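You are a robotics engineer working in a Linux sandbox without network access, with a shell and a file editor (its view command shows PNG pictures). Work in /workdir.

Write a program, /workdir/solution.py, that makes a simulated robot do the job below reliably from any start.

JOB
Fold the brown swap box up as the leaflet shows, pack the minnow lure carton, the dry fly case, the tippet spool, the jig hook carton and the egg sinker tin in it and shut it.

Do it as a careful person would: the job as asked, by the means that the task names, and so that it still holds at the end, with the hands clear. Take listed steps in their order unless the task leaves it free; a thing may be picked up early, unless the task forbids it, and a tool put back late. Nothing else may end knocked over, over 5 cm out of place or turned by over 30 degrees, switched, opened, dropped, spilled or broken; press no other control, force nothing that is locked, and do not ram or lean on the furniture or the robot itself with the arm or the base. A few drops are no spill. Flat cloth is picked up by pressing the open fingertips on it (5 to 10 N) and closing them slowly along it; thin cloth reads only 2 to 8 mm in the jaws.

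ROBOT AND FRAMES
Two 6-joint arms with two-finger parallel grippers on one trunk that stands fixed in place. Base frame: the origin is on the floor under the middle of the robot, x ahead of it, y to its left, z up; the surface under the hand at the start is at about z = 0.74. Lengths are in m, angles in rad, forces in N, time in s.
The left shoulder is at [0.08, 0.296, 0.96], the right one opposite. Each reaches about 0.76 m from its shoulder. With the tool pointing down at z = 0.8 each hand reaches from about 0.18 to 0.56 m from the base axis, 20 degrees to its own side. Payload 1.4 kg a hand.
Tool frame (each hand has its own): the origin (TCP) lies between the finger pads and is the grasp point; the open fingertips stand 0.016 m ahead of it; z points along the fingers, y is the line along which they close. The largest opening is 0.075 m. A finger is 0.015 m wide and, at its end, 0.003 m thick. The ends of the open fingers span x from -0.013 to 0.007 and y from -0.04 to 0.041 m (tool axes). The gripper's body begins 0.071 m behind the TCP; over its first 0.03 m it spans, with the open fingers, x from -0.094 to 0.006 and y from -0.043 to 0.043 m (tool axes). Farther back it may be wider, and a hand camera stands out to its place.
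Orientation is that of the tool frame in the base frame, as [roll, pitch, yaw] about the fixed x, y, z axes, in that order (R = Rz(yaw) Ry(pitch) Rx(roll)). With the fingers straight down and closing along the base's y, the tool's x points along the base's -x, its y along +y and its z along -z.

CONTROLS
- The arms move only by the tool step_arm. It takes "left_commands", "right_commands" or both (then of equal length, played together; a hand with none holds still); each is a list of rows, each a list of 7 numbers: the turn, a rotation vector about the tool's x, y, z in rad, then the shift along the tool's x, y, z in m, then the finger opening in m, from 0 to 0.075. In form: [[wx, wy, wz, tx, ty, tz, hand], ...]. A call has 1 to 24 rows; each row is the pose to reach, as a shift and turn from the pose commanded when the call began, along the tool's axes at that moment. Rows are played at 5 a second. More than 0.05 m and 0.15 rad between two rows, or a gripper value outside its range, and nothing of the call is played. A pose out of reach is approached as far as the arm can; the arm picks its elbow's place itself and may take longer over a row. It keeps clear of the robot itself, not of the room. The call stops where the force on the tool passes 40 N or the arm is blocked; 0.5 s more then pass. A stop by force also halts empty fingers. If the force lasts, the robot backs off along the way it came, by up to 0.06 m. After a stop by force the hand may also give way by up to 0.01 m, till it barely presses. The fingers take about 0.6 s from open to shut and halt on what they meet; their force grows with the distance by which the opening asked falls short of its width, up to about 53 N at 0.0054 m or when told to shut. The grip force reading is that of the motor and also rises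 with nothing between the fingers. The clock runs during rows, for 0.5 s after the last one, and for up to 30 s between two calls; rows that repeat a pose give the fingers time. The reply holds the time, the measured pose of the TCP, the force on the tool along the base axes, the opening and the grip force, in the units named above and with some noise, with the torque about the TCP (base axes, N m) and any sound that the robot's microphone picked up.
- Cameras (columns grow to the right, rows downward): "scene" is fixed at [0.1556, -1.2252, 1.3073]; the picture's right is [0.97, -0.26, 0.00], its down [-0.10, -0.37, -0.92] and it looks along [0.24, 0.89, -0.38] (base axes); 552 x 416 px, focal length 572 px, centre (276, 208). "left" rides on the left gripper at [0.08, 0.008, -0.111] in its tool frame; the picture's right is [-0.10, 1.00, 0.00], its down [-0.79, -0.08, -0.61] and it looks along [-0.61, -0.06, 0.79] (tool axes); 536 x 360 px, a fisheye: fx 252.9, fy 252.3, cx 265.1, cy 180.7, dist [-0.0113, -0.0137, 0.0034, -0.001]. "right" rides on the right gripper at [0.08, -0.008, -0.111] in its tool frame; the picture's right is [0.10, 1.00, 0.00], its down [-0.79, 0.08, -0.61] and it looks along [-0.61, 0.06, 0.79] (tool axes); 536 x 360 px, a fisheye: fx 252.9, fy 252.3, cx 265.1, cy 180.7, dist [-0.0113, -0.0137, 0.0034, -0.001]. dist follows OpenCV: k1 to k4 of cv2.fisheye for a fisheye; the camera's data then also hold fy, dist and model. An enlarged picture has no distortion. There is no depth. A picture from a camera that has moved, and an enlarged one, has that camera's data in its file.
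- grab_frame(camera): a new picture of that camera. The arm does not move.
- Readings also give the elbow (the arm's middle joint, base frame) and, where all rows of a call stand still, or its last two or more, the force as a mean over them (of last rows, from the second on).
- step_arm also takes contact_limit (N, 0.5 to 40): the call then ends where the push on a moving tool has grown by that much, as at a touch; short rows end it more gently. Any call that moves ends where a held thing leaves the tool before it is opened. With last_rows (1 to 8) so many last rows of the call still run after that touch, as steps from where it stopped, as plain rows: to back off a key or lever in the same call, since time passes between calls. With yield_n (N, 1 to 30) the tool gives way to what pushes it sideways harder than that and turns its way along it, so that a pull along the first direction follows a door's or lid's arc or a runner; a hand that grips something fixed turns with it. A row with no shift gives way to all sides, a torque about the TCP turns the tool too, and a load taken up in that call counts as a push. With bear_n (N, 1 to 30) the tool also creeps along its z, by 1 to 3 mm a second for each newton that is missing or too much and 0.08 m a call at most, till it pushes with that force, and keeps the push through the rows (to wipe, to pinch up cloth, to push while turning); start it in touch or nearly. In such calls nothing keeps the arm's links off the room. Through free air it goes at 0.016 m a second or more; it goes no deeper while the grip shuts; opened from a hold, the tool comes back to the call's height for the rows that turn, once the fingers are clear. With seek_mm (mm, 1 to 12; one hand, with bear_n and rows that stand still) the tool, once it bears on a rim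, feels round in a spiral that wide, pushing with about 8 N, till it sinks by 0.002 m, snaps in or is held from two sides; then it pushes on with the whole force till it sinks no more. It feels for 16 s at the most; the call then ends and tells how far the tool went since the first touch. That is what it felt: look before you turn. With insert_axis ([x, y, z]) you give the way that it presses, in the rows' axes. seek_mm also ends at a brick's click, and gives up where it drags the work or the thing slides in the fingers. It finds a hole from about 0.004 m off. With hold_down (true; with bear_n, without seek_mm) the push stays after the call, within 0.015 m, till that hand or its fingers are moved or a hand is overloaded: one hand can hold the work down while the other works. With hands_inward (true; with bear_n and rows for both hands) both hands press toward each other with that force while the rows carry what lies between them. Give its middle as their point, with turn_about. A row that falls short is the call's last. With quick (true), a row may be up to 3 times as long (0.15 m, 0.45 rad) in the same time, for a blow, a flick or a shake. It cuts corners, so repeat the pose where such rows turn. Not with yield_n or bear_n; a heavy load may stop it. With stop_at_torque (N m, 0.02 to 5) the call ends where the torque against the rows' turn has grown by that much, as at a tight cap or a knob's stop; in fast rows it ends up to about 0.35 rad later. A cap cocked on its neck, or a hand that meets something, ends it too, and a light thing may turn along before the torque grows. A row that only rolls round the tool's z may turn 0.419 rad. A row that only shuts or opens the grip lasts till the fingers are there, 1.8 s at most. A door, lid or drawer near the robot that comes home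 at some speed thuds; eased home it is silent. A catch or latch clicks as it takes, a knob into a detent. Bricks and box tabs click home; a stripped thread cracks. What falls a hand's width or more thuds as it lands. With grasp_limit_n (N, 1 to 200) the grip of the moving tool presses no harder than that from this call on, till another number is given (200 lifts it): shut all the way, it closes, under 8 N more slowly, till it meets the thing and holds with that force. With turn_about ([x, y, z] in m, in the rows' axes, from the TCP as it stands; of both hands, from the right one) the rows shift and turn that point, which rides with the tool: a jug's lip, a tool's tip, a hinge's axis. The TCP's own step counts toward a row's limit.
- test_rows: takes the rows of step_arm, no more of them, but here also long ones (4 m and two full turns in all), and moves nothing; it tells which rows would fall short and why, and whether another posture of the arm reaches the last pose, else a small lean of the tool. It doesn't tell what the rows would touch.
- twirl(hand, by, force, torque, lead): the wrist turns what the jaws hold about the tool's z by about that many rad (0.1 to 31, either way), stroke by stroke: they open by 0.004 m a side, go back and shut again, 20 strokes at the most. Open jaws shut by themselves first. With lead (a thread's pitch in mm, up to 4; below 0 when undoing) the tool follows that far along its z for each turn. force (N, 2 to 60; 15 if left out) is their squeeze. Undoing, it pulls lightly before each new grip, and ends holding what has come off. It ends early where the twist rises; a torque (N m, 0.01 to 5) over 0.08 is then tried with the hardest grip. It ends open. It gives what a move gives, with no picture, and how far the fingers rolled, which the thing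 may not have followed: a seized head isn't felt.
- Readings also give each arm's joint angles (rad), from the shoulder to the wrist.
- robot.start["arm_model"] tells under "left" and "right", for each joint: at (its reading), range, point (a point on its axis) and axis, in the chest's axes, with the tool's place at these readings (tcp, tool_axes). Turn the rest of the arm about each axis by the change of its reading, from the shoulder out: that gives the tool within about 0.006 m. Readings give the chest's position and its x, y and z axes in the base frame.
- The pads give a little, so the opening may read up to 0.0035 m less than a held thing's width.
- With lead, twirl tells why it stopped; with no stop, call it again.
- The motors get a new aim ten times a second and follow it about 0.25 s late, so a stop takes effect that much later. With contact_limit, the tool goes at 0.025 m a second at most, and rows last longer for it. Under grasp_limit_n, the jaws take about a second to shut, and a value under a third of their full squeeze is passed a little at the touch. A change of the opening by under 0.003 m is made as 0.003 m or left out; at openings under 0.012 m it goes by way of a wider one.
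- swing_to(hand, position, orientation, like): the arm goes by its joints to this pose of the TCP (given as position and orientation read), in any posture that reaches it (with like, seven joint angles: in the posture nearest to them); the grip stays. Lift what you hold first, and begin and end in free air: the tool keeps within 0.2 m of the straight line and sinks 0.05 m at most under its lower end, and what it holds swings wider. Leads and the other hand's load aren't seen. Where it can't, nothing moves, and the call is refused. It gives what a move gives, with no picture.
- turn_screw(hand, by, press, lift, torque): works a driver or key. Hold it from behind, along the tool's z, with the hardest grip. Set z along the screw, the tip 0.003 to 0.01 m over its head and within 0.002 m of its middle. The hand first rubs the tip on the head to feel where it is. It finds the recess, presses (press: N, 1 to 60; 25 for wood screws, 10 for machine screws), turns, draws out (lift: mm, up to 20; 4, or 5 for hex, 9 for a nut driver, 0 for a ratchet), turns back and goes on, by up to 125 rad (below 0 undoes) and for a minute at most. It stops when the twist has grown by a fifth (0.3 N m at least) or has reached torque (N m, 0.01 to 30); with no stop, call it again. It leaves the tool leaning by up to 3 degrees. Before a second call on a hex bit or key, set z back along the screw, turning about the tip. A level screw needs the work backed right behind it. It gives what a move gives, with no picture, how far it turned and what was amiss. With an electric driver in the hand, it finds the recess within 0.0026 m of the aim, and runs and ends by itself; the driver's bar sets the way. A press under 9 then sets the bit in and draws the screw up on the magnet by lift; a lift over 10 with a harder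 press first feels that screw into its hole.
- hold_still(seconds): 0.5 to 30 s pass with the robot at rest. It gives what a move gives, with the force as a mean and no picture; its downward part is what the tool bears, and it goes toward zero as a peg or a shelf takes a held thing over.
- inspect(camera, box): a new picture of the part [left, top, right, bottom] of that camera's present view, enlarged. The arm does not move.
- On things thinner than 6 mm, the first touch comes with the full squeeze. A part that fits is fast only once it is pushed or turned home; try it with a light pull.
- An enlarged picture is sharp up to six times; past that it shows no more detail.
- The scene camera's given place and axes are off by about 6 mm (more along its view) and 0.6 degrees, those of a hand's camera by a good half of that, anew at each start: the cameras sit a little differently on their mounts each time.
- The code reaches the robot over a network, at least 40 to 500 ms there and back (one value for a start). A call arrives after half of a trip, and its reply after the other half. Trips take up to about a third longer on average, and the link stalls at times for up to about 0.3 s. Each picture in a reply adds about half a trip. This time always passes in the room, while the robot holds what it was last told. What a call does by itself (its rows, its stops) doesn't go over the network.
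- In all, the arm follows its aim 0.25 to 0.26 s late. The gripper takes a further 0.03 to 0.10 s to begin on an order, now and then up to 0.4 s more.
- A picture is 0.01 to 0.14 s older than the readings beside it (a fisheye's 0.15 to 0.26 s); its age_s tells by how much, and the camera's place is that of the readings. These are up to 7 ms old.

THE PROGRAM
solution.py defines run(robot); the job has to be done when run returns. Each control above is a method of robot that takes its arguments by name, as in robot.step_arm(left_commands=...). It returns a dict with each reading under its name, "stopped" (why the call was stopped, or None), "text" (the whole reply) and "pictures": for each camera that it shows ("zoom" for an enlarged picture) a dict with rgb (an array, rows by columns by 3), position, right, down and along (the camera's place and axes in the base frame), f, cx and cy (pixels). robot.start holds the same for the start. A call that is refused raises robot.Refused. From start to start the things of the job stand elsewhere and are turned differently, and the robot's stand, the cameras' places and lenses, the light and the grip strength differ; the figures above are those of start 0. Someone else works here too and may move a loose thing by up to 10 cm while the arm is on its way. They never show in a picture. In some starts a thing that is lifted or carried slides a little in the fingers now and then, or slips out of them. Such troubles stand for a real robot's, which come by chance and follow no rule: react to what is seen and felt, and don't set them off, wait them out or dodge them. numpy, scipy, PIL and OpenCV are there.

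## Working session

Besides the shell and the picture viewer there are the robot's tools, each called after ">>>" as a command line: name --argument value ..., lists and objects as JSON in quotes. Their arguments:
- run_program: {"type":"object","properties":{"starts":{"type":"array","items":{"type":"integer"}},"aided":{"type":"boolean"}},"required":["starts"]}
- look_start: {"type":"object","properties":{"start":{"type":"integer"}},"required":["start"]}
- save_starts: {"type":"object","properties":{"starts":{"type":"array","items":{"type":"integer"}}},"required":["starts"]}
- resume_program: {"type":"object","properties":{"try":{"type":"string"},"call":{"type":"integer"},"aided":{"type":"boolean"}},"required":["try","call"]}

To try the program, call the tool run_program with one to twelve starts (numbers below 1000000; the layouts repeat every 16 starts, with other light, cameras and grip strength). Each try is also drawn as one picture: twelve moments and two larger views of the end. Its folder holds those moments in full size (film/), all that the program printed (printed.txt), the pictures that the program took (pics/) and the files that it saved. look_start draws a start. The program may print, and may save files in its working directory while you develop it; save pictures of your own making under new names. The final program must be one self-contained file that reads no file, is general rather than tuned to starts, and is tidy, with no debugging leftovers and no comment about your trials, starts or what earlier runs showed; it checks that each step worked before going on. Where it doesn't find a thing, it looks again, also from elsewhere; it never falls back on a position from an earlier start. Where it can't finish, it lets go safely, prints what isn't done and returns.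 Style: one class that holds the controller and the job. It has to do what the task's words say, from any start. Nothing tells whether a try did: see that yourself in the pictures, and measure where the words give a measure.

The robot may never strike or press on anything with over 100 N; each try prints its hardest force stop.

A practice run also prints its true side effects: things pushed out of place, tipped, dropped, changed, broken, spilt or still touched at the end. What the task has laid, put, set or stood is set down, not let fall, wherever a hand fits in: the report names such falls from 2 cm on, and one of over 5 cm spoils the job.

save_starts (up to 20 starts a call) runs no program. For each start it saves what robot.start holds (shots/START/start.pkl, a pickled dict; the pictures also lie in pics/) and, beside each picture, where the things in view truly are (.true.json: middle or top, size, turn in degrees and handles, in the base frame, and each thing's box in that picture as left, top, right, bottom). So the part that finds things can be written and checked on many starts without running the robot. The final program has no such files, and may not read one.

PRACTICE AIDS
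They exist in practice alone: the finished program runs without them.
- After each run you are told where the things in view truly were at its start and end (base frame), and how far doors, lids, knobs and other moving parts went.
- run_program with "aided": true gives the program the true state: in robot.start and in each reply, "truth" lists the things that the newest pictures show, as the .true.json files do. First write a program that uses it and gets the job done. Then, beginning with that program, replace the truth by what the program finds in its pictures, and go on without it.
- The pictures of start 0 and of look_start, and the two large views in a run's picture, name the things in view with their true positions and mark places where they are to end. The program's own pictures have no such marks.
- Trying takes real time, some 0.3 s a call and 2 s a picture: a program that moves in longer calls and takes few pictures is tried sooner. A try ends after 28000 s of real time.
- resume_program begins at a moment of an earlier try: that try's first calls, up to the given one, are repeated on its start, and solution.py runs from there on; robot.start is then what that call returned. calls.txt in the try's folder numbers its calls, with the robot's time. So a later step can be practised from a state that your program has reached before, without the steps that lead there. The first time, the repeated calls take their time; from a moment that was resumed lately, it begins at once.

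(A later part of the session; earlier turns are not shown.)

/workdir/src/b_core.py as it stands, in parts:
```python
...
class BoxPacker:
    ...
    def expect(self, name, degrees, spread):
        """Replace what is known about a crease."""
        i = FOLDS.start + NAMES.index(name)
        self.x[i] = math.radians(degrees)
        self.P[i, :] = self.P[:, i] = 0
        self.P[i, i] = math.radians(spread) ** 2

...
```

```bash
cd /workdir && cat src/c_fold.py
```

```text
    # ------------------------------------------------------------------ holding and shifting

    def crease(self, name, along=0.0, **angles):
        """A point on a crease, its axis, and where its panel points when flat and when folded square;
        the other creases stand as they are, or at the angles given."""
        panel = PANELS[name]
        R, t = panel_frames([math.radians(angles.get(key, self.angle(key))) for key in NAMES])[panel.parent]
        point, R = self.world(R @ (panel.pivot + along * np.abs(panel.axis)) + t, R)
        axis, up = R @ panel.axis, R[:, 2]
        crease = SimpleNamespace(point=point, axis=axis, out=np.cross(up, axis), up=up)
        crease.radial = lambda angle: cos(angle) * crease.out + sin(angle) * up
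        crease.onward = lambda angle: cos(angle) * up - sin(angle) * crease.out
        return crease

    def facing(self, R):
        """Tool axes of the box frame in the base frame."""
        return self.box_frame()[1] @ R

    def press(self, hand, spot, turns, force, gap=0.0):
        """Come down on a spot of the box and bear on it."""
        def paths():
            for R in turns:
                yield [pose(self.world(spot) + rise * UP, self.facing(R), gap, -push * UP)
                       for rise, push in ((0.075, 0), (0.012, 0), (0, 1), (0, 1), (0, force))]

        poses = self.approach(hand, paths)
        self.move(hand, *poses[:2])
        self.move(hand, *poses[2:4], step=0.004)
        self.move(hand, poses[4])

    def hold(self, hand):
        """Pin the base to the table with the shut fingertips, from the hand's own side."""
        way, y, force = (-1, 0.05, 28) if hand == "left" else (1, -0.045, 20)
        self.press(hand, (0, y, 0.001), [lean(way * heading, tilt, way * heading) for heading, tilt in (
            (80, 35), (70, 40), (60, 45))], force)

    def lift_off(self, hand, gap=None):
        """Stop pushing, open the fingers if asked to, and rise."""
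        self.move(hand, pose())
        if gap:
            self.move(hand, pose(gap=gap), pose())
        self.move(hand, pose(self.tool(hand)[0] + 0.06 * UP))

    def carried(self, hand, origin, turn, force=(0, 0, 0)):
        """The pose of a hand that the box follows, for the box to stand at another place."""
        (p, R), (here, facing) = self.aimed(hand), self.box_frame()
        return pose(origin + turn @ facing.T @ (p - here), turn @ facing.T @ R, force=force)

    def placed(self, x, y, yaw):
        self.x[[0, 1, 5]] = x, y, math.radians(yaw)
        self.loosen(0.006, 2)

    def drag(self, x, y):
        """Slide the box to a place with two fingertips on its base, unless it is there."""
        for _ in range(3):
            way = vec(x, y, self.x[2]) - self.x[:3]
            if np.linalg.norm(way) < 0.016 and abs(self.x[5]) < 0.09:
                return
            self.press("right", (0, -0.02, 0.002), [lean(0, tilt) for tilt in (5, 20, 35)], 8, 0.07)
            push = 2.5 * unit(vec(x, y, self.x[2]) - self.x[:3]) - 8 * UP
            self.move("right", pose(force=push), self.carried("right", vec(x, y, self.x[2]), rz(0), push), step=0.008)
            self.lift_off("right")
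            self.placed(x, y, 0)
            self.look("right")
        raise Failed("the box does not slide")

    def grip(self, hand, spot, turns, least):
        """Take an upright wall between the fingers and pin the box down with it."""
        def paths():
            for R in turns:
                yield [pose(self.world(spot) + rise * UP, self.facing(R), 0.034, -push * UP)
                       for rise, push in ((0.075, 0), (0.035, 0), (0, 0), (0, 18))]

        for _ in range(3):
            poses = self.approach(hand, paths)
            self.move(hand, *poses[:2])
            self.reach(hand, poses[2], step=0.01, within=0.002)
            self.move(hand, pose(gap=0), pose(), pose())
            if self.arms[hand].gap > least:
                self.move(hand, pose(force=-18 * UP))
                return
            self.lift_off(hand, 0.034)
        raise Failed("the %s hand gets no hold on the box" % hand)

    def shift(self, hand, x, y, yaw):
        """Slide the box by the wall that a hand grips, and pin it down again."""
        goal = vec(x, y, self.x[2])
        if np.linalg.norm(goal - self.x[:3]) > 0.01 or abs(yaw - math.degrees(self.x[5])) > 4:
            self.move(hand, pose(), self.carried(hand, goal, rz(yaw)), pose(force=-18 * UP), step=0.008)
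            self.placed(x, y, yaw)

    # ------------------------------------------------------------------ sides and ears

    def pinch(self, name, end):
        """Raise a side that lies on the table: one finger stands on the base, the other grips the side's edge
        against it, and the hand rolls about the first."""
        inset, length, weight = 0.026, 0.043, 26

        def path(outer, along):
            crease, start = self.crease(name, along), max(0.0, self.angle(name))

            def straddle(span, roll, force, gap=None, rise=0.0):
                R = axes(-crease.onward(roll), outer * crease.radial(roll))
                return pose(crease.point - inset * crease.out + rise * UP, R, gap or span, -force * UP, at=(0, -outer * span / 2, 0))

            span, bite = inset + length * cos(start), length * sin(start)
            wide = min(OPEN, span + 0.006)
            poses = [straddle(wide, 0, 0, rise=0.045), straddle(wide, 0, 0, rise=0.012 + bite), straddle(wide, -3, 0, rise=0.008),
                     straddle(wide, -3, 1), straddle(wide, -3, weight), straddle(span, -3, weight, span - 0.025)]
            for angle in np.linspace(start, end, 9)[1:]:
                x, z = inset + length * cos(angle), length * sin(angle) - CARD
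                span = math.sqrt(x * x + z * z - bite * bite)
                roll = math.degrees(math.atan2(z, x) - math.atan2(bite, span))
                poses.append(straddle(span, roll, weight, span - 0.025))
            return poses + [straddle(wide, 0.3 * roll, weight / 2), straddle(wide, 0, 0, rise=0.002), poses[0]]

        first = 1 if name == "sideF" else -1
        poses = self.approach("right", lambda: (path(outer, along) for along in (-0.055, -0.03) for outer in (first, -first)))
        self.reach("right", *poses[1:3], step=0.01)
        self.move("right", poses[3], poses[3], step=0.003)
        self.move("right", poses[4], step=0.003)
        if self.move("right", *[poses[5]] * 6, step=0.003, grasp_limit_n=14):
            self.move("right", *poses[6:-3], step=0.003)
            self.probe("right", "pinch")
            self.move("right", *poses[-3:-1], step=0.004)
        self.move("right", poses[-1], grasp_limit_n=200)

    def lift_side(self, name):
        """Pinch a side up till a finger gets under it."""
        for _ in range(7):
            start = self.angle(name)
            if start > 13:
                return
            self.pinch(name, 26 if start < 4 else 42)
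            self.look("right", **{name: (start + 7, 7)})
        raise Failed("a side does not come off the table")

    def touch(self, crease, R, angle, force=0.0, bite=0.011):
        """The pose in which the shut fingers bear on a side's outer face at an angle, pushing it on."""
        radial, onward = crease.radial(angle), crease.onward(angle)
        finger = R[:, 2] - crease.axis * (R[:, 2] @ crease.axis)
        share, finger = np.linalg.norm(finger), unit(finger)
        face, shape = np.cross(crease.axis, -finger), fingertip(bite) @ R.T
        if finger @ onward > 0:
            tip = crease.point + (0.043 - bite) * radial - (CARD / 2 + (shape[:4] @ onward).max()) * onward
            return pose(tip, R, 0, force * onward)
        tip = crease.point + 0.043 * radial - CARD / 2 * onward + bite * share * finger - (shape[4:] @ face).max() * face
        tip[2] = max(tip[2], self.x[2] + 0.004)
        push = unit(onward + 2 * face)
        return pose(tip, R, 0, force * push / max(0.45, push @ onward))

    def side_turns(self, hand, crease):
        """Tool axes that lay the back of a finger against a side, leaning away from the other hand, best first."""
        way = -1 if hand == "left" else 1
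        for swing, sway, tilt in ((0, 15, 30), (0, 5, 30), (15, 5, 30), (15, -5, 30), (15, 0, 42), (30, -5, 30), (30, -15, 40)):
            yield rot(crease.axis * -math.radians(sway)) @ self.facing(lean(way * (90 - swing), tilt, way * (90 - swing)))

    def overfold(self, name):
        """Push a side that stands off the table far past square, and keep it there till the crease has set."""
        def paths():
            crease, start = self.crease(name, -0.055), self.angle(name)
            for R in self.side_turns("right", crease):
                outside, done = self.touch(crease, R, start).p + 0.008 * crease.out, self.touch(crease, R, 70)
                yield [*[pose(outside + rise * UP, R, 0) for rise in (0.05, 0.01, 0)],
                       *[self.touch(crease, R, angle, 1.5 + angle / 50, np.interp(angle, (90, 130), (0.011, 0.008)))
                         for angle in np.linspace(start, 135, 16)], self.touch(crease, R, 146, 14, 0.008),
                       self.touch(crease, R, 130, 2, 0.008), self.touch(crease, R, 100), done, pose(done.p + 0.05 * UP)]

        poses = self.approach("right", paths)
        self.move("right", *poses[:2])
        self.move("right", *poses[2:-4], step=0.003)
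        self.robot.hold_still(seconds=20)
        self.probe("right", "overfold")
        self.move("right", *poses[-4:], step=0.008)

    def square_side(self, hand, name, along):
        """Nudge a side that has sagged outward upright again."""
        def paths():
            crease, start = self.crease(name, along), min(self.angle(name), 85) - 15
            for R in self.side_turns(hand, crease):
                poses = [self.touch(crease, R, angle, force) for angle, force in ((start, 0), (85, 1), (96, 2), (start, 0))]
                above = pose(poses[0].p + 0.05 * UP, R, 0)
                yield [above, *poses, above]

        self.move(hand, *self.approach(hand, paths), step=0.007)
        self.look(hand, **{name: (88, 3)})

    def fold_sides(self):
        x = self.home[0] + np.clip(0.4 - self.home[0], -0.09, 0.03)
        self.park("left")
        self.calibrate("right")
        if x < self.home[0] - 0.03:
            self.drag(*self.home[:2])
            self.lift_side("sideN")
        self.drag(x, self.home[1])
        self.park("right")
        self.calibrate("left")
        self.park("left")
        self.lift_side("sideN")
        self.lift_side("sideF")
        self.park("right")
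        self.hold("left")
        for k in "FN":
            for _ in range(4):
                self.overfold("side" + k)
                self.look("right", **{"side" + k: (75, 25), "fear" + k: (-15, 8), "bear" + k: (-15, 8)})
                if self.angle("side" + k) > 80:
                    break
            else:
                raise Failed("a side does not stay up")

    def fold_ear(self, hand, name):
        """Swing an ear in with the shut fingers, and past square so that it stays."""
        def path(heading, tilt, sway):
            crease = self.crease(name, -0.005 * np.sign(PANELS[name].pivot[0]))
            inward, start = unit(crease.up * (1, 1, 0)), min(self.angle(name), 60) - 18

            def against(angle, force=0.0, off=0.0, rise=0.0):
                radial, onward = crease.radial(angle), crease.onward(angle)
                R = rot(np.cross(inward, UP) * math.radians(sway) * cos(angle)) @ self.facing(lean(heading, tilt, heading))
                shape = fingertip(0.023 / -R[2, 2]) @ R.T
                weights = np.exp((shape @ onward - (shape @ onward).max()) / 0.003)
                radius = np.interp(angle, (50, 115), (0.044, 0.031)) - weights @ shape @ radial / weights.sum()
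                tip = crease.point + radius * radial + rise * UP - (CARD / 2 + off + (shape @ onward).max()) * onward
                return pose(tip, R, 0, force * onward)

            return [*[against(start, 0, 0.008, rise) for rise in (0.06, 0.02, 0)],
                    *[against(angle, 1.2) for angle in np.linspace(start, 142, 12)],
                    *[against(angle) for angle in (118, 94, 70)], against(70, rise=0.07)]

        way, side = -1 if hand == "left" else 1, "side" + name[-1]
        for _ in range(4):
            poses = self.approach(hand, lambda: (path(way * heading, tilt, sway) for heading, tilt, sway in (
                (85, 30, 12), (80, 30, 6), (75, 35, 0), (65, 35, 0), (60, 40, 0), (50, 42, 0), (55, 48, 0))))
            self.move(hand, *poses[:2])
            self.move(hand, *poses[2:-4], step=0.006)
            self.robot.hold_still(seconds=15)
            self.probe(hand, "ear")
            self.move(hand, *poses[-4:], step=0.01)
            self.look(hand, **{name: (70, 38), side: (self.angle(side) - 3, 3)})
            if self.angle(name) > 77:
                return
        raise Failed("an ear does not stay in")

    def fold_ears(self):
        self.fold_ear("right", "bearN")
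        self.fold_ear("right", "bearF")
        self.park("right")
        self.lift_off("left")
        self.park("left")
        self.hold("right")
        self.fold_ear("left", "fearF")
        self.square_side("left", "sideF", 0.05)
        self.fold_ear("left", "fearN")
        self.park("left")
        self.lift_off("right")

    # ------------------------------------------------------------------ the front wall

    def on_panel(self, name, point, **angles):
        """Where a point of the flat blank comes to lie, and its panel's normal, if some creases had other angles."""
        R, t = panel_frames([math.radians(angles.get(key, self.angle(key))) for key in NAMES])[name]
        point, R = self.world(R @ point + t, R)
        return point, R[:, 2]

    def grip_side(self):
        self.grip("right", (-0.1015, -0.025, 0.0135), [lean(90, tilt, 90) for tilt in (30, 20, 10, 40)], 0.001)
        self.expect("sideN", 90, 1)

    def under_front(self, R, angle, radius, force=0.0, ahead=0.0):
        """The pose in which the shut fingers lift the front wall from outside."""
        crease = self.crease("front")
        tip = crease.point + radius * crease.radial(angle) - 0.002 * crease.onward(angle) + ahead * crease.out
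        return pose(tip, R, 0, force * crease.onward(angle))

    def raise_front(self):
        """Lift the blank by its near side, get a finger under the front wall and raise it."""
        def paths():
            for pitch in (0, 10, 20, 30):
                R = self.facing(rx(-40) @ ry(-pitch) @ DOWN)
                yield [self.under_front(R, 38, 0.155), self.under_front(R, 19, 0.124), self.under_front(R, 18, 0.07),
                       *[self.under_front(R, angle, np.interp(angle, (18, 60), (0.075, 0.05)), 0.5 + angle / 40) for angle in range(25, 96, 10)],
                       self.under_front(R, 60, 0.06), self.under_front(R, 60, 0.07, ahead=0.05)]

        poses = self.approach("left", paths)
        spot, R = self.aimed("right")
        self.move("left", *poses[:2])
        self.move("right", pose(), pose(spot + 0.04 * UP, rot(self.crease("front").axis * 0.12) @ R), step=0.01)
        self.move("left", poses[2], step=0.01)
        self.probe("left", "under")
        self.move("right", pose(spot, R), pose(force=-20 * UP), step=0.008)
        self.move("left", *poses[3:-2], step=0.005)
        self.probe("left", "upright")
        self.move("left", *poses[-2:], step=0.012)
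        self.look("left", front=(42, 17), top=(3, 3), inner=(2, 3))

    def roll_front(self):
        """Stand the front wall up and turn its upper part over the ears, between the fingers."""
        def over(bend, pitch):
            top = np.interp(bend, (0, 20, 105, 150, 180), (0, 10, 95, 97, 80))
            tip, normal = self.on_panel("inner", vec(0, np.interp(bend, (50, 100), (0.157, 0.16)), 0), front=90, top=top, inner=bend - top)
            tilt, ahead = np.interp(bend, (0, 70, 90, 130, 170), (40, 35, 28, 18, 0)), self.box_frame()[1][:, 1]
            gap = np.interp(bend, (15, 60), (0, 1)) * (np.interp(bend, (60, 80), (0.094, 0.083)) - self.local(tip)[1]) / cos(tilt)
            force = np.interp(bend, (0, 30), (2, 6)) * normal if bend < 65 else \
                -np.interp(bend, (100, 120, 150), (6, 7, 3)) * UP - np.interp(bend, (60, 80, 120, 150), (0, 4, 4, 1)) * ahead
            return pose(tip, self.facing(rx(-tilt) @ ry(-pitch) @ DOWN), gap, force, finger=-1)

        def paths():
            start = min(self.angle("front"), 80)
            for pitch in (0, 10, 20, 30):
                R = self.facing(rx(-40) @ ry(-pitch) @ DOWN)
                yield [self.under_front(R, start, 0.075, ahead=0.045),
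                       *[self.under_front(R, angle, radius, force) for angle, radius, force in (
                           (start, 0.06, 0), (start / 2 + 45, 0.052, 1.5), (95, 0.05, 2.9), (86, 0.05, 0.5), (86, 0.074, 0.5))],
                       *[over(bend, pitch) for bend in range(0, 181, 10)]]

        poses = self.approach("left", paths)
        self.move("left", *poses[:6], step=0.006)
        self.follow("left", poses[6:13])
        self.follow("left", poses[13:20], limit=14, guided=self.box_frame()[1][:, 1])
        for target in poses[20:]:
            self.move("left", target, step=0.005)
            self.trace("left", target.force)
        return poses[-1].R

    def lock_front(self, R):
        """Squeeze the two walls together and work the inner one down till its tabs click."""
        across = self.box_frame()[1][:, 0]
        for tilt in (0, 5, 8, 5, 10, 5):
            spot = self.world((0, 0.078, 0.01))
            self.move("left", pose(spot, rot(across * math.radians(tilt)) @ R, 0), *[pose(force=-8 * UP)] * 5)
            self.probe("left", "squeeze")
            self.move("left", pose(R=R), pose(spot, gap=0.02), pose())
            if self.clicked:
                break
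        self.lift_off("left", 0.03)

    def fold_front(self):
        self.clicked = False
        for _ in range(4):
            if self.arms["right"].gap < 0.001 or not self.arms["right"].wrench.any():
                self.lift_off("right", 0.034)
                self.grip_side()
            if self.angle("front") < 30:
                self.raise_front()
                continue
            self.park("left")
            self.shift("right", self.x[0], min(self.home[1] + 0.09, -0.1), 0)
            self.lock_front(self.roll_front())
            if self.clicked:
                break
            self.look("left", front=(65, 12), top=(55, 20), inner=(55, 25))
        else:
            raise Failed("the front wall does not lock")
        for name, angle in dict(front=90, top=81, inner=98, fearF=90, fearN=90, sideF=89.5, sideN=89.5).items():
            self.expect(name, angle, 0.5)
        self.press("left", (0, 0.078, 0.045), [lean(-45, tilt, -80) for tilt in (10, 25, 40)], 22)
        self.lift_off("left")
        self.lift_off("right", 0.034)
```

```bash
cd /workdir && cat src/d_lid.py dev/common.py dev/harness.py dry.py mk.py exp/f1.py
```

```text
    # ------------------------------------------------------------------ back wall, wings and flap

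    def grip_front(self):
        """Have the left hand hold the tray by its double front wall, unless it does."""
        arm = self.arms["left"]
        if arm.grip > 0 or arm.gap < 0.005 or np.linalg.norm(self.local(self.tool("left")[0]) - (0, 0.078, 0.016)) > 0.025:
            if arm.grip == 0 and self.tool("left")[0][2] < TABLE + 0.07:
                self.lift_off("left", 0.034)
            self.grip("left", (0, 0.078, 0.016), [lean(0, tilt) for tilt in (15, 25, 35, 42)], 0.005)

    def turn_tray(self, yaw):
        self.park("right")
        self.grip_front()
        self.shift("left", np.clip(0.41, self.home[0] - 0.09, self.home[0] + 0.04), min(self.home[1] + 0.05, -0.1), yaw)

    def raise_back(self):
        """Lift the tray, get a finger under the lid's end and swing the back wall up with it."""
        def paths():
            crease = self.crease("back")
            low = crease.point + 0.25 * crease.out + 0.014 * UP
            for heading in range(90, 20, -10):
                R = self.facing(rz(heading - 90) @ rx(60) @ DOWN)

                def under(angle, force=1.5, radius=0.19):
                    tip = crease.point + radius * crease.radial(angle) - 0.004 * crease.onward(angle)
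                    return pose(tip, R, 0, force * crease.onward(angle))

                yield [pose(low + 0.08 * UP, R, 0), pose(low), pose(low - 0.05 * crease.out), under(15, radius=0.2), under(25, radius=0.2),
                       *map(under, range(35, 106, 10)), *[under(angle, 0) for angle in (100, 80, 60)], under(50, 0, 0.25)]

        poses = self.approach("right", paths)
        spot, R = self.aimed("left")
        self.reach("right", poses[1], within=0.003)
        self.move("left", pose(), pose(spot + 0.035 * UP, rot(self.crease("back").axis * 0.05) @ R), step=0.01)
        self.move("right", *poses[2:5], step=0.012)
        self.probe("right", "arc")
        self.move("left", pose(spot, R), pose(force=-18 * UP), step=0.008)
        self.move("right", *poses[5:-4], step=0.012)
        self.robot.hold_still(seconds=15)
        self.probe("right", "up")
        self.move("right", *poses[-4:], step=0.02)
        self.look("right", back=(35, 16), lid=(22, 14), flap=(-5, 3))

    def fold_back(self):
        for _ in range(3):
            self.turn_tray(0)
            self.raise_back()
            if self.angle("back") + self.angle("lid") > 30:
                return
        raise Failed("the back wall does not come up")

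    def twist(self, name, paths, rest):
        """Take a wing or the flap by its faces and turn it in about its crease, so far that it stays."""
        for _ in range(4):
            self.look(back=(self.angle("back"), 3), lid=(self.angle("lid"), 3))
            poses = self.approach("right", paths)
            self.reach("right", poses[1], step=0.015, within=0.002)
            self.move("right", *[poses[2]] * 3)
            self.probe("right", "gripped")
            if self.arms["right"].gap > 0.001:
                self.move("right", *poses[3:-4], step=0.008)
                self.robot.hold_still(seconds=15)
                self.probe("right", "twisted")
                held = self.arms["right"].gap > 0.001
                self.move("right", *poses[-4:], step=0.015)
                if held:
                    self.expect(name, rest, 2)
                    return
            else:
                self.move("right", poses[1], poses[0], step=0.015)
            self.look("right", **{name: (30, 22)})
        raise Failed("a wing or the flap does not fold")

    def wing_path(self, name, slant, lead):
        crease, start = self.crease(name, -0.043), self.angle(name) + lead
        down = unit(self.crease(name, 0.01).point - self.crease(name).point)

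        def at(angle, gap, back=0.0):
            radial = crease.radial(angle)
            z = cos(slant) * down - sin(slant) * radial
            return pose(crease.point + 0.021 * radial - back * z, axes(z, np.cross(radial, z)), gap)

        wide = 0.04 + 0.0006 * lead
        return [at(start, wide, 0.08), at(start, wide), *[at(angle, 0) for angle in (*np.linspace(start, 150, 10), 120, 90)],
                at(90, 0.02), at(90, 0.02, 0.08)]

    def flap_path(self, slant, end):
        start, lid, across = max(self.angle("flap"), 5), self.angle("lid"), self.box_frame()[1][:, 0]
        give = np.clip(self.angle("back") + lid - 44, 0, 16)

        def at(angle, gap, back=0.0, strain=0.0):
            crease = self.crease("flap", -0.02, lid=lid - give * strain)
            z = sin(slant) * across - cos(slant) * crease.radial(angle)
            return pose(crease.point + 0.013 * crease.radial(angle) - back * z, axes(z, np.cross(across, z)), gap, -1.5 * strain * crease.up)

        return [at(start, 0.045, 0.06), at(start, 0.045), *[at(start + (end - start) * t, 0, 0, min(1, 2 * t)) for t in np.linspace(0, 1, 11)],
                at(0.8 * end, 0, 0, 0.5), at(0.6 * end, 0), at(0.6 * end, 0.03), at(0.6 * end, 0.03, 0.06)]

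    def fold_wings(self):
        self.turn_tray(-42)
        for name in ("wingF", "wingN"):
            self.twist(name, lambda: (self.wing_path(name, slant, lead) for lead in (0, 20, 35) for slant in (20, 10, 0)), 89)
        self.turn_tray(0)
        self.twist("flap", lambda: (self.flap_path(slant, end) for end in (115, 105, 95) for slant in (30, 40, 20)), 63)
        self.park("right")
        self.lift_off("left", 0.025)

    # ------------------------------------------------------------------ shutting

    def astride(self, lid, press, heel, gap=0.07):
        """The pose with one fingertip low on the upright back wall and the other on the lid, and their two pushes."""
        crease = self.crease("lid", 0, back=90)
        low = crease.point - 0.0145 * crease.out - CARD / 2 * crease.up
        surface = crease.point - CARD / 2 * crease.onward(lid)
        along = (low - surface) @ crease.radial(lid)
        high = surface + (along + math.sqrt(along ** 2 + gap ** 2 - (low - surface) @ (low - surface))) * crease.radial(lid)
        y = unit(high - low)
        R = axes(np.cross(y, -crease.axis), y)
        meet = high + crease.onward(lid) * (high - low)[2] / sin(lid)
        return pose(meet, R, gap, press * crease.onward(lid) + heel * crease.up, at=(meet - (low + high) / 2) @ R)

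    def on_flap(self, R, lid, flap, push=0.0, drag=0.0, off=0.0):
        """The pose in which the shut fingers bear on the flap's outer face, the back wall being upright."""
        crease = self.crease("flap", 0, back=90, lid=lid)
        spot = crease.point + 0.02 * crease.radial(flap) - (CARD / 2 + off) * crease.onward(flap)
        return pose(spot, R, 0, -push * self.box_frame()[1][:, 1] - drag * UP, at=(0, -0.003, 0))

    def bring_lid_over(self):
        """Push the back wall upright and the lid nearly down with the right hand, while the left backs the tray."""
        def backing(force=0.0, off=0.0, rise=0.0):
            return pose(self.world((0, 0.085 + off, 0.03 + rise)), self.facing(rx(-55) @ DOWN), 0, self.facing(vec(0, -force, 0)))

        def raising(t, force=0.0, off=0.0):
            back, lid = self.angle("back"), self.angle("lid")
            crease, angle = self.crease("lid", 0, back=back + (90 - back) * t), lid + (max(40, lid) - lid) * t
            spot = crease.point + 0.057 * crease.radial(angle) - CARD / 2 * crease.onward(angle) + self.facing(vec(0, -off, 0))
            return pose(spot, self.astride(40, 0, 0).R, min(0.07, 0.02 + 0.1 * t), force * crease.onward(angle), finger=1)

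        self.swing("right", raising(0, off=0.05))
        self.approach("left", lambda: [[backing(off=0.03, rise=0.06), backing()]])
        self.reach("left", backing(off=0.012), backing(off=0.001), step=0.01)
        self.move("right", raising(0, off=0.05), raising(0, off=0.008), step=0.01)
        steps, lid = np.linspace(0, 1, 13), max(40, self.angle("lid"))
        self.together({"right": [raising(t, 3 * t) for t in steps], "left": [backing(2 * t) for t in steps]})
        self.probe("right", "raised")
        self.together({"right": [self.astride(lid + (72 - lid) * t, 3 + 1.5 * t, 2 * min(1, 3 * t)) for t in steps],
                       "left": [backing(2 + min(1, 3 * t)) for t in steps]})
        self.together({"right": [self.astride(72, 4.5, 0)] * 2, "left": [backing()] * 2})
        self.probe("right", "over")
        self.move("left", backing(off=0.025), step=0.012)

    def tuck_flap(self):
        """Bend the flap in over the front wall and take it down behind it."""
        flap, steps = self.angle("flap"), np.linspace(0, 1, 7)
        R = self.first_fit("left", ([self.on_flap(self.facing(rx(-tilt) @ ry(-pitch) @ DOWN), 72, angle, push) for angle, push in ((flap, 0), (112, 12))]
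                                    for tilt, pitch in ((22, 0), (22, 15), (28, 25))))[0].R
        self.move("left", self.on_flap(R, 72, flap, off=0.025), step=0.012)
        self.reach("left", self.on_flap(R, 72, flap, off=0.003), step=0.008)
        self.together({"right": [self.astride(72, 4.5, 10.5 * t) for t in np.linspace(0, 1, 13)],
                       "left": [self.on_flap(R, 72, flap + (112 - flap) * t, 12.5 * t) for t in np.linspace(0, 1, 13)]})
        self.probe("left", "bent")
        self.together({"right": [self.astride(72 + 9 * t, 4.5, 10.5) for t in steps],
                       "left": [self.on_flap(R, 72 + 9 * t, 112 - 7 * t, 12.5, 3) for t in steps]})
        self.probe("left", "tucked")
        self.together({"right": [self.astride(81 + 2 * t, 4.5 + 2 * t, 10.5 * (1 - t)) for t in steps],
                       "left": [self.on_flap(R, 81, 105 - 30 * t, 12.5 * max(0, 1 - 1.3 * t)) for t in steps]})
        self.move("right", self.astride(82, 2, 0))
        self.move("left", pose(self.world((0, 0.095, 0.1))), step=0.012)
        self.lift_off("right")
        self.park("right")

    def shut(self):
        for _ in range(3):
            self.look(back=(self.angle("back"), 3), lid=(self.angle("lid"), 3))
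            self.bring_lid_over()
            self.tuck_flap()
            self.look("left", back=(86, 2), lid=(80, 8), flap=(85, 9))
            if self.angle("back") + self.angle("lid") > 168:
                self.press("left", (0, 0.068, 0.046), [lean(0, tilt) for tilt in (5, 20, 35)], 7, 0.018)
                self.robot.hold_still(seconds=20)
                self.probe("left", "home")
                self.lift_off("left")
                self.look("left", back=(88, 1.5), lid=(91, 3), flap=(87, 1))
                self.park("left")
                if abs(self.angle("back") + self.angle("lid") - 180) < 4:
                    return
            self.park("left")
            self.look(back=(60, 12), lid=(50, 14), flap=(68, 3))
        raise Failed("the lid does not stay shut")

TN = {'front wall': 'front', 'wall top': 'top', 'inner wall': 'inner', 'back wall': 'back', 'lid': 'lid', 'lid flap': 'flap'}
for _a, _k in (('right', 'N'), ('left', 'F')):
    TN.update({_a + ' side': 'side' + _k, _a + ' front ear': 'fear' + _k, _a + ' back ear': 'bear' + _k, _a + ' lid wing': 'wing' + _k})
def _probe(s, hand, tag):
    s.show(hand, tag)
    if tag in SNAPS: s.snap(tag, s.local(s.tool(hand)[0]), .15)
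Dev.probe = _probe
def _trace(s, h, force):
    a = s.arms[h]
    log('  >', s.robot.n, (s.local(s.finger(h, -1)) * 1e3).round(), 'miss', (s.miss(h) * 1e3).round(), 'ff', force.round(1), 'gap', a.gap, s.robot.last[h + '_grip_force'])
Dev.trace = _trace
Dev.remark = lambda s, *a: None if a[0] == 'fit' and a[2] == 0 and a[3] > 0 else log('  remark', *a)
STEPS = ['find', 'fold_sides', 'fold_ears', 'fold_front', 'fold_back', 'fold_wings', 'pack', 'shut']
def steps(b, last='shut', skip=()):
    for k in STEPS[getattr(b, 'done', 0):STEPS.index(last) + 1]:
        log('=====', k)
        if k not in skip: getattr(b, k)()
        b.done = STEPS.index(k) + 1; b.mark(k)


import pickle, base64, zlib, time, traceback
np.set_printoptions(suppress=True, linewidth=200)
RECS = []
LOG = open('log.txt', 'w')
def log(*a):
    print(*a, file=LOG, flush=True)
class Counter:
    def __init__(s, r, n):
        s.r = r; s.n = n; s.start = r.start; s.Refused = r.Refused; s.truth = {}; s.t = 0; s.pics = 0; s.last = r.start
        s.eat(r.start)
    def eat(s, r):
        for t in r.get('truth') or []:
            s.truth[t['name'].replace('brown swap box ', '')] = dict(t, n=s.n)
    def __getattr__(s, k):
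        f = getattr(s.r, k)
        def g(**a):
            s.n += 1
            r = f(**a); s.eat(r); s.t = r.get('time_s', s.t)
            if 'left_position' in r: s.last = r
            txt = r['text']
            if r.get('stopped'): log('#', s.n, 'STOP', r['stopped'][:90])
            odd = [l for l in txt.split('\n') if not l.startswith(('time_s', 'left_', 'right_', 'chest', 'left joints', 'right joints', 'truth', 'stops so far', 'stopped in')) and l.strip()]
            odd = [l for l in odd if 'joints allow' not in l and len(l) > (0 if k not in ('inspect', 'grab_frame') else 90)]
            if odd: log('#', s.n, 'TEXT', [l[:260] for l in odd])
            return r
        return g
class Dev(BoxPacker):
    def __init__(s, robot):
        s.raw = robot
        if CHECK:
            d = pickle.loads(zlib.decompress(base64.b85decode(CHECK)))
            s.robot = Counter(robot, d.pop('n')); s.robot.truth = d.pop('truth'); s.__dict__.update(d)
            for a in s.arms.values(): rest_pose(a)
            s.__dict__.setdefault('home', vec(.4, -.09, TABLE)); s.__dict__.setdefault('clicked', False)
        else:
            BoxPacker.__init__(s, Counter(robot, 0))
    def note(s, reply):
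        for h, a in s.arms.items():
            RECS.append((h, a.q_sent.copy(), a.q.copy(), a.force.copy(), vec(*reply[h + '_wrist_torque']), s.robot.n, a.gap, a.wrench.copy()))
    def rec(s, h):
        a = s.arms[h]; RECS.append((h, a.q_sent.copy(), a.q.copy(), a.force.copy(), vec(*s.robot.last[h + '_wrist_torque'])))
        pickle.dump(RECS, open('recs.pkl', 'wb'))
    def mark(s, name):
        s.send({'right': [(s.arms['right'].q_sent, s.arms['right'].grip)]})
        d = {k: v for k, v in s.__dict__.items() if k not in ('robot', 'raw')}
        d['n'] = s.robot.n; d['truth'] = s.robot.truth
        pickle.dump(d, open('ck_%s.pkl' % name, 'wb')); log('MARK', name, s.robot.n, s.robot.t)
    def show(s, h, tag='', finger=0):
        p = s.finger(h, finger); a = s.arms[h]
        log('#', s.robot.n, tag, h, 't', s.robot.t, 'tip', (s.local(p) * 1e3).round(1), 'miss', (s.miss(h) * 1e3).round(1), np.degrees(unrot(s.tool(h)[1] @ s.aimed(h)[1].T)).round(1), 'F', a.force, 'gap', a.gap, 'grip', s.robot.last[h + '_grip_force'])
    def angles(s, tag=''):
        T = s.robot.truth; n = max(t['n'] for t in T.values()) if T else 0
        b = T.get('brown swap box')
        log('   ', tag, ' '.join('%s %.0f' % (TN.get(k, k), t['now']) for k, t in sorted(T.items()) if 'now' in t and t['n'] == n and abs(t['now']) > .6), b and (b['centre'], b['yaw'], b['tilt']))
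    def snap(s, tag='', at=(0, 0, .02), half=.2):
        if not hasattr(s, 'scenepic'):
            s.scenepic = {k: v for k, v in s.robot.grab_frame(camera='scene')['pictures']['scene'].items() if k != 'rgb'}
        pic = s.scenepic
        Q = (s.world(at) - pic['position']) @ np.c_[pic['right'], pic['down'], pic['along']]
        u, v = project(pic, Q); w = half * pic['f'] / Q[2]
        r = s.robot.inspect(camera='scene', box=[int(max(0, u - w)), int(max(0, v - w * .75)), int(min(552, u + w)), int(min(416, v + w * .75))])
        cv2.imwrite('s_%04d_%s.jpg' % (s.robot.n, tag), r['pictures']['zoom']['rgb'][:, :, ::-1])
        s.angles(tag)
    def match(s, views, span):
        tag = '%04d' % s.robot.n; x0 = s.x.copy()
        pickle.dump(dict(views=[{k: v for k, v in view.__dict__.items() if k not in ('rgb', 'edges')} for view in views], x=s.x, P=s.P, truth=s.robot.truth, n=s.robot.n, arms=s.arms, span=span), open('m_%s_%d.pkl' % (tag, span * 1000), 'wb'))
        s.counts = []; r = BoxPacker.match(s, views, span)
        for view in views: cv2.imwrite('o_%s_%s.jpg' % (tag, view.camera), overlay(s, view))
        T = {TN[k]: t['now'] for k, t in s.robot.truth.items() if k in TN and t['n'] >= s.robot.n - 2}
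        d = s.x - x0
        log('  look', tag, '%.2f' % r, ' '.join('%d/%d' % tuple(c) for c in s.counts[-len(views):]), 'span %d' % (span * 1000) if span > .02 else '', 'd %.0f %.0f %.0f' % (d[0] * 1e3, d[1] * 1e3, np.degrees(d[5])), 'at %.0f %.0f %.0f' % (s.x[0] * 1e3, s.x[1] * 1e3, np.degrees(s.x[5])),
            ' '.join('%s %.0f/%s' % (k, s.angle(k), '%.0f' % T[k] if k in T else '?') for k in NAMES[1:] if abs(s.angle(k) - T.get(k, s.angle(k))) > 4 or abs(d[6 + NAMES.index(k)]) > .035))
        return r
    def fit_box(s, view, least=.5):
        c = BoxPacker.fit_box(s, view, least); s.__dict__.setdefault('counts', []).append(c)
        if least > .6: log('  fit', s.robot.n, view.camera, c)
        return c
    def view(s, camera, pic):
        v = BoxPacker.view(s, camera, pic); v.x0 = s.x.copy(); return v
def overlay(b, view, k=1.5):
    im = cv2.resize(view.pic['rgb'][:, :, ::-1], None, fx=k, fy=k, interpolation=cv2.INTER_CUBIC)
    e = b.edge_profiles(view, 2.5)
    for uv, sc, sp in zip(e.uv, e.score, e.spread):
        j = sc.argmax(); ok = sc[j] > 5 and abs(e.d[j]) < sp + .25
        cv2.circle(im, tuple(np.round(((uv + .5) * k - .5) * 4).astype(int)), 5, (0, 255, 0) if ok else (0, 0, 255), -1, cv2.LINE_AA, 2)
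    return im
def run(robot):
    b = Dev(robot)
    try:
        main(b)
    except Exception:
        log(traceback.format_exc()); print(traceback.format_exc()[-600:])
    pickle.dump(RECS, open('recs.pkl', 'wb'))
"""dry run of solution.py on ideal kinematics: dry.py [start]"""
import sys,os,pickle,numpy as np,runpy
from scipy.spatial.transform import Rotation
os.makedirs('/tmp/dry',exist_ok=True); os.system('rm -f /tmp/dry/*'); os.chdir('/tmp/dry')
M=runpy.run_path('/workdir/solution.py')
start=pickle.load(open('/workdir/shots/%s/start.pkl'%(sys.argv[1] if len(sys.argv)>1 else 15),'rb'))
class Fake:
    Refused=RuntimeError
    def __init__(s): s.start=start; s.t=0
    def bind(s,b):
        s.b=b; s.cmd={h:a.sent for h,a in b.arms.items()}; s.q={h:a.q.copy() for h,a in b.arms.items()}; s.g={h:a.gap for h,a in b.arms.items()}
    def reply(s):
        r=dict(text='',stopped=None,time_s=round(s.t,1))
        for h in s.cmd:
            r[h+'_position']=s.cmd[h][0]; r[h+'_orientation']=Rotation.from_matrix(s.cmd[h][1]).as_euler('xyz'); r[h+'_joint angles']=np.insert(s.q[h],2,0)
            r[h+'_finger_gap']=s.g[h]; r[h+'_ft_force']=[0,0,0]; r[h+'_wrist_torque']=[0,0,0]; r[h+'_grip_force']=0
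        return r
    def step_arm(s,**k):
        for h in s.cmd:
            rows=k.get(h+'_commands')
            if not rows: continue
            p0,R0=s.cmd[h]; last=np.zeros(6); s.t+=.2*len(rows)+.7
            for r in rows:
                r=np.array(r); assert np.linalg.norm(r[3:6]-last[3:])<=.05 and np.linalg.norm(M['unrot'](M['rot'](r[:3])@M['rot'](last[:3]).T))<=.15,('row too long',r,last); last=r[:6]
                s.cmd[h]=(p0+R0@r[3:6],R0@M['rot'](r[:3])); s.q[h],_=M['inverse'](s.b.arms[h],*s.cmd[h]); s.g[h]=r[6]
        return s.reply()
    def hold_still(s,**k): return s.reply()
    def grab_frame(s,camera): return dict(text='',pictures={camera:start['pictures'][camera]})
    def inspect(s,camera,box): return dict(text='',pictures={'zoom':start['pictures'][camera]})
f=Fake(); b=M['Dev'](f); f.bind(b); b.dry=True
G=M['main'].__globals__; Dev=M['Dev']
def look(*hands,**creases):
    good=dict(side=88,fear=86,bear=86,back=45,lid=13)
    for k,(a,sp) in creases.items():
        if k[:4]=='side' and a<30 or k[:4] in('fear','bear') and a<0 or k in('back','lid') and (sp<=3 or a>70): b.expect(k,a,1)
        else: b.expect(k,good.get(k[:4],a),1)
b.look=look; b.settle=lambda *a,**k:None; b.mark=lambda n:None; b.probe=lambda *a:None; b.trace=lambda *a:None
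b.fit=lambda *a:None if hasattr(b,'found') else Dev.fit(b,*a)
def fb(v,l=.5): return np.array([100,100]) if hasattr(b,'found') else Dev.fit_box(b,v,l)
b.fit_box=fb; b.fit=lambda *a: None if hasattr(b,'found') else Dev.fit(b,*a)
def find(): Dev.find(b); b.found=1; G['log']('home',b.home.round(3))
b.find=find
def lock(R): Dev.lock_front(b,R); b.clicked=True
b.lock_front=lock
note=b.note
def note2(r):
    for h,a in b.arms.items():
        if a.wrench.any(): a.q=a.q_aim.copy()
        if a.gap==0: a.gap=.0022 if h=='right' else .009
b.note=note2
try: M['main'](b); print('dry ok',b.robot.n,'calls',round(f.t),'s')
except Exception as e:
    import traceback; print('FAIL',e,[(t.name,t.lineno) for t in traceback.extract_tb(e.__traceback__)][2:])
import sys,base64,zlib,glob,pickle
# mk.py exp.py [ckfile]
src=''.join(open(f).read() for f in sorted(glob.glob('src/*.py')))
ck=''
if len(sys.argv)>2:
    raw=open(sys.argv[2],'rb').read(); ck=base64.b85encode(zlib.compress(raw)).decode(); print('resume at call',pickle.loads(raw)['n'])
open('solution.py','w').write(src+'\nCHECK = %r\n'%ck+open('dev/harness.py').read()+open('dev/common.py').read()+open(sys.argv[1]).read())
SNAPS = ('under', 'upright', 'squeeze', 'arc', 'up', 'bent', 'tucked', 'home')
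def main(b):
    steps(b, skip=['pack'])
```

```bash
cd /workdir && python3 - <<'E'
import re
s=open('dry.py').read()
s=s.replace("        else: b.expect(k,good.get(k[:4],a),1)\n","        else: b.expect(k,good.get(k[:4],a),1)\n    if creases.get('lid',(0,))[0]==80: b.expect('lid',86,1)\n")
s=s.replace("os.makedirs('/tmp/dry',exist_ok=True); os.system('rm -f /tmp/dry/*'); os.chdir('/tmp/dry')","D='/tmp/dry'+(sys.argv[1] if len(sys.argv)>1 else ''); os.makedirs(D,exist_ok=True); os.system('rm -f %s/*'%D); os.chdir(D)")
open('dry.py','w').write(s)
E
cat > dryall.sh <<'E'
#!/bin/sh
for i in ${@:-0 1 2 3 4 5 6 7 8 9 10 11 12 13 14 15}; do echo $i; done | OMP_NUM_THREADS=1 OPENBLAS_NUM_THREADS=1 xargs -P2 -I{} sh -c 'r=$(python3 dry.py {} 2>&1 | tail -1); echo "{}: $r"'
E
python3 mk.py exp/f1.py; time sh dryall.sh; cat /tmp/dry15/log.txt
```

```text
1: FAIL the left hand does not reach [ 0.462 -0.125  0.756] [('steps', 1695), ('fold_wings', 1491), ('turn_tray', 1405), ('shift', 1120), ('move', 538), ('line', 461)]
0: dry ok 272 calls 611 s
2: FAIL the right hand has no room to work [('steps', 1695), ('fold_sides', 1236), ('overfold', 1200), ('approach', 677), ('first_fit', 630)]
3: dry ok 271 calls 615 s
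4: dry ok 266 calls 601 s
5: dry ok 271 calls 611 s
6: dry ok 272 calls 611 s
7: FAIL the right hand has no room to work [('steps', 1695), ('fold_sides', 1236), ('overfold', 1200), ('approach', 677), ('first_fit', 630)]
9: FAIL the right hand has no room to work [('steps', 1695), ('fold_sides', 1236), ('overfold', 1200), ('approach', 677), ('first_fit', 630)]
8: FAIL the left hand does not reach [ 0.404 -0.068  0.75 ] [('steps', 1695), ('fold_front', 1380), ('lock', 44), ('lock_front', 1362), ('move', 538), ('line', 461)]
10: FAIL the right hand has no room to work [('steps', 1695), ('fold_sides', 1236), ('overfold', 1200), ('approach', 677), ('first_fit', 630)]
12: FAIL the left hand has no room to work [('steps', 1695), ('fold_ears', 1283), ('fold_ear', 1264), ('approach', 677), ('first_fit', 630)]
11: dry ok 264 calls 601 s
14: FAIL the left hand has no room to work [('steps', 1695), ('fold_sides', 1233), ('hold', 1065), ('press', 1057), ('approach', 677), ('first_fit', 630)]
13: dry ok 272 calls 613 s
15: dry ok 268 calls 599 s
===== find
  fit 0 right [202. 202.]
  fit 0 scene [219. 221.]
home [ 0.396 -0.087  0.74 ]
===== fold_sides
  remark fit right 1 0.037
  remark fit right 1 0.037
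  remark fit right 1 0.038
  remark fit right 1 0.038
  remark fit left 0 -0.007
  remark fit left 0 -0.007
  remark fit right 1 0.013
  remark fit right 1 0.013
  remark fit right 1 0.001
  remark fit right 1 0.002
===== fold_ears
  remark fit left 1 0.003
  remark fit left 1 0.003
  remark fit left 2 0.015
  remark fit left 2 0.015
===== fold_front
  remark fit left 2 0.005
  remark fit left 2 0.005
===== fold_back
  remark fit right 3 0.006
  remark fit right 3 0.006
===== fold_wings
  remark fit right 8 -0.004
  remark fit right 8 -0.003
===== pack
===== shut
real	0m22.434s
user	0m42.102s
sys	0m1.068s
```

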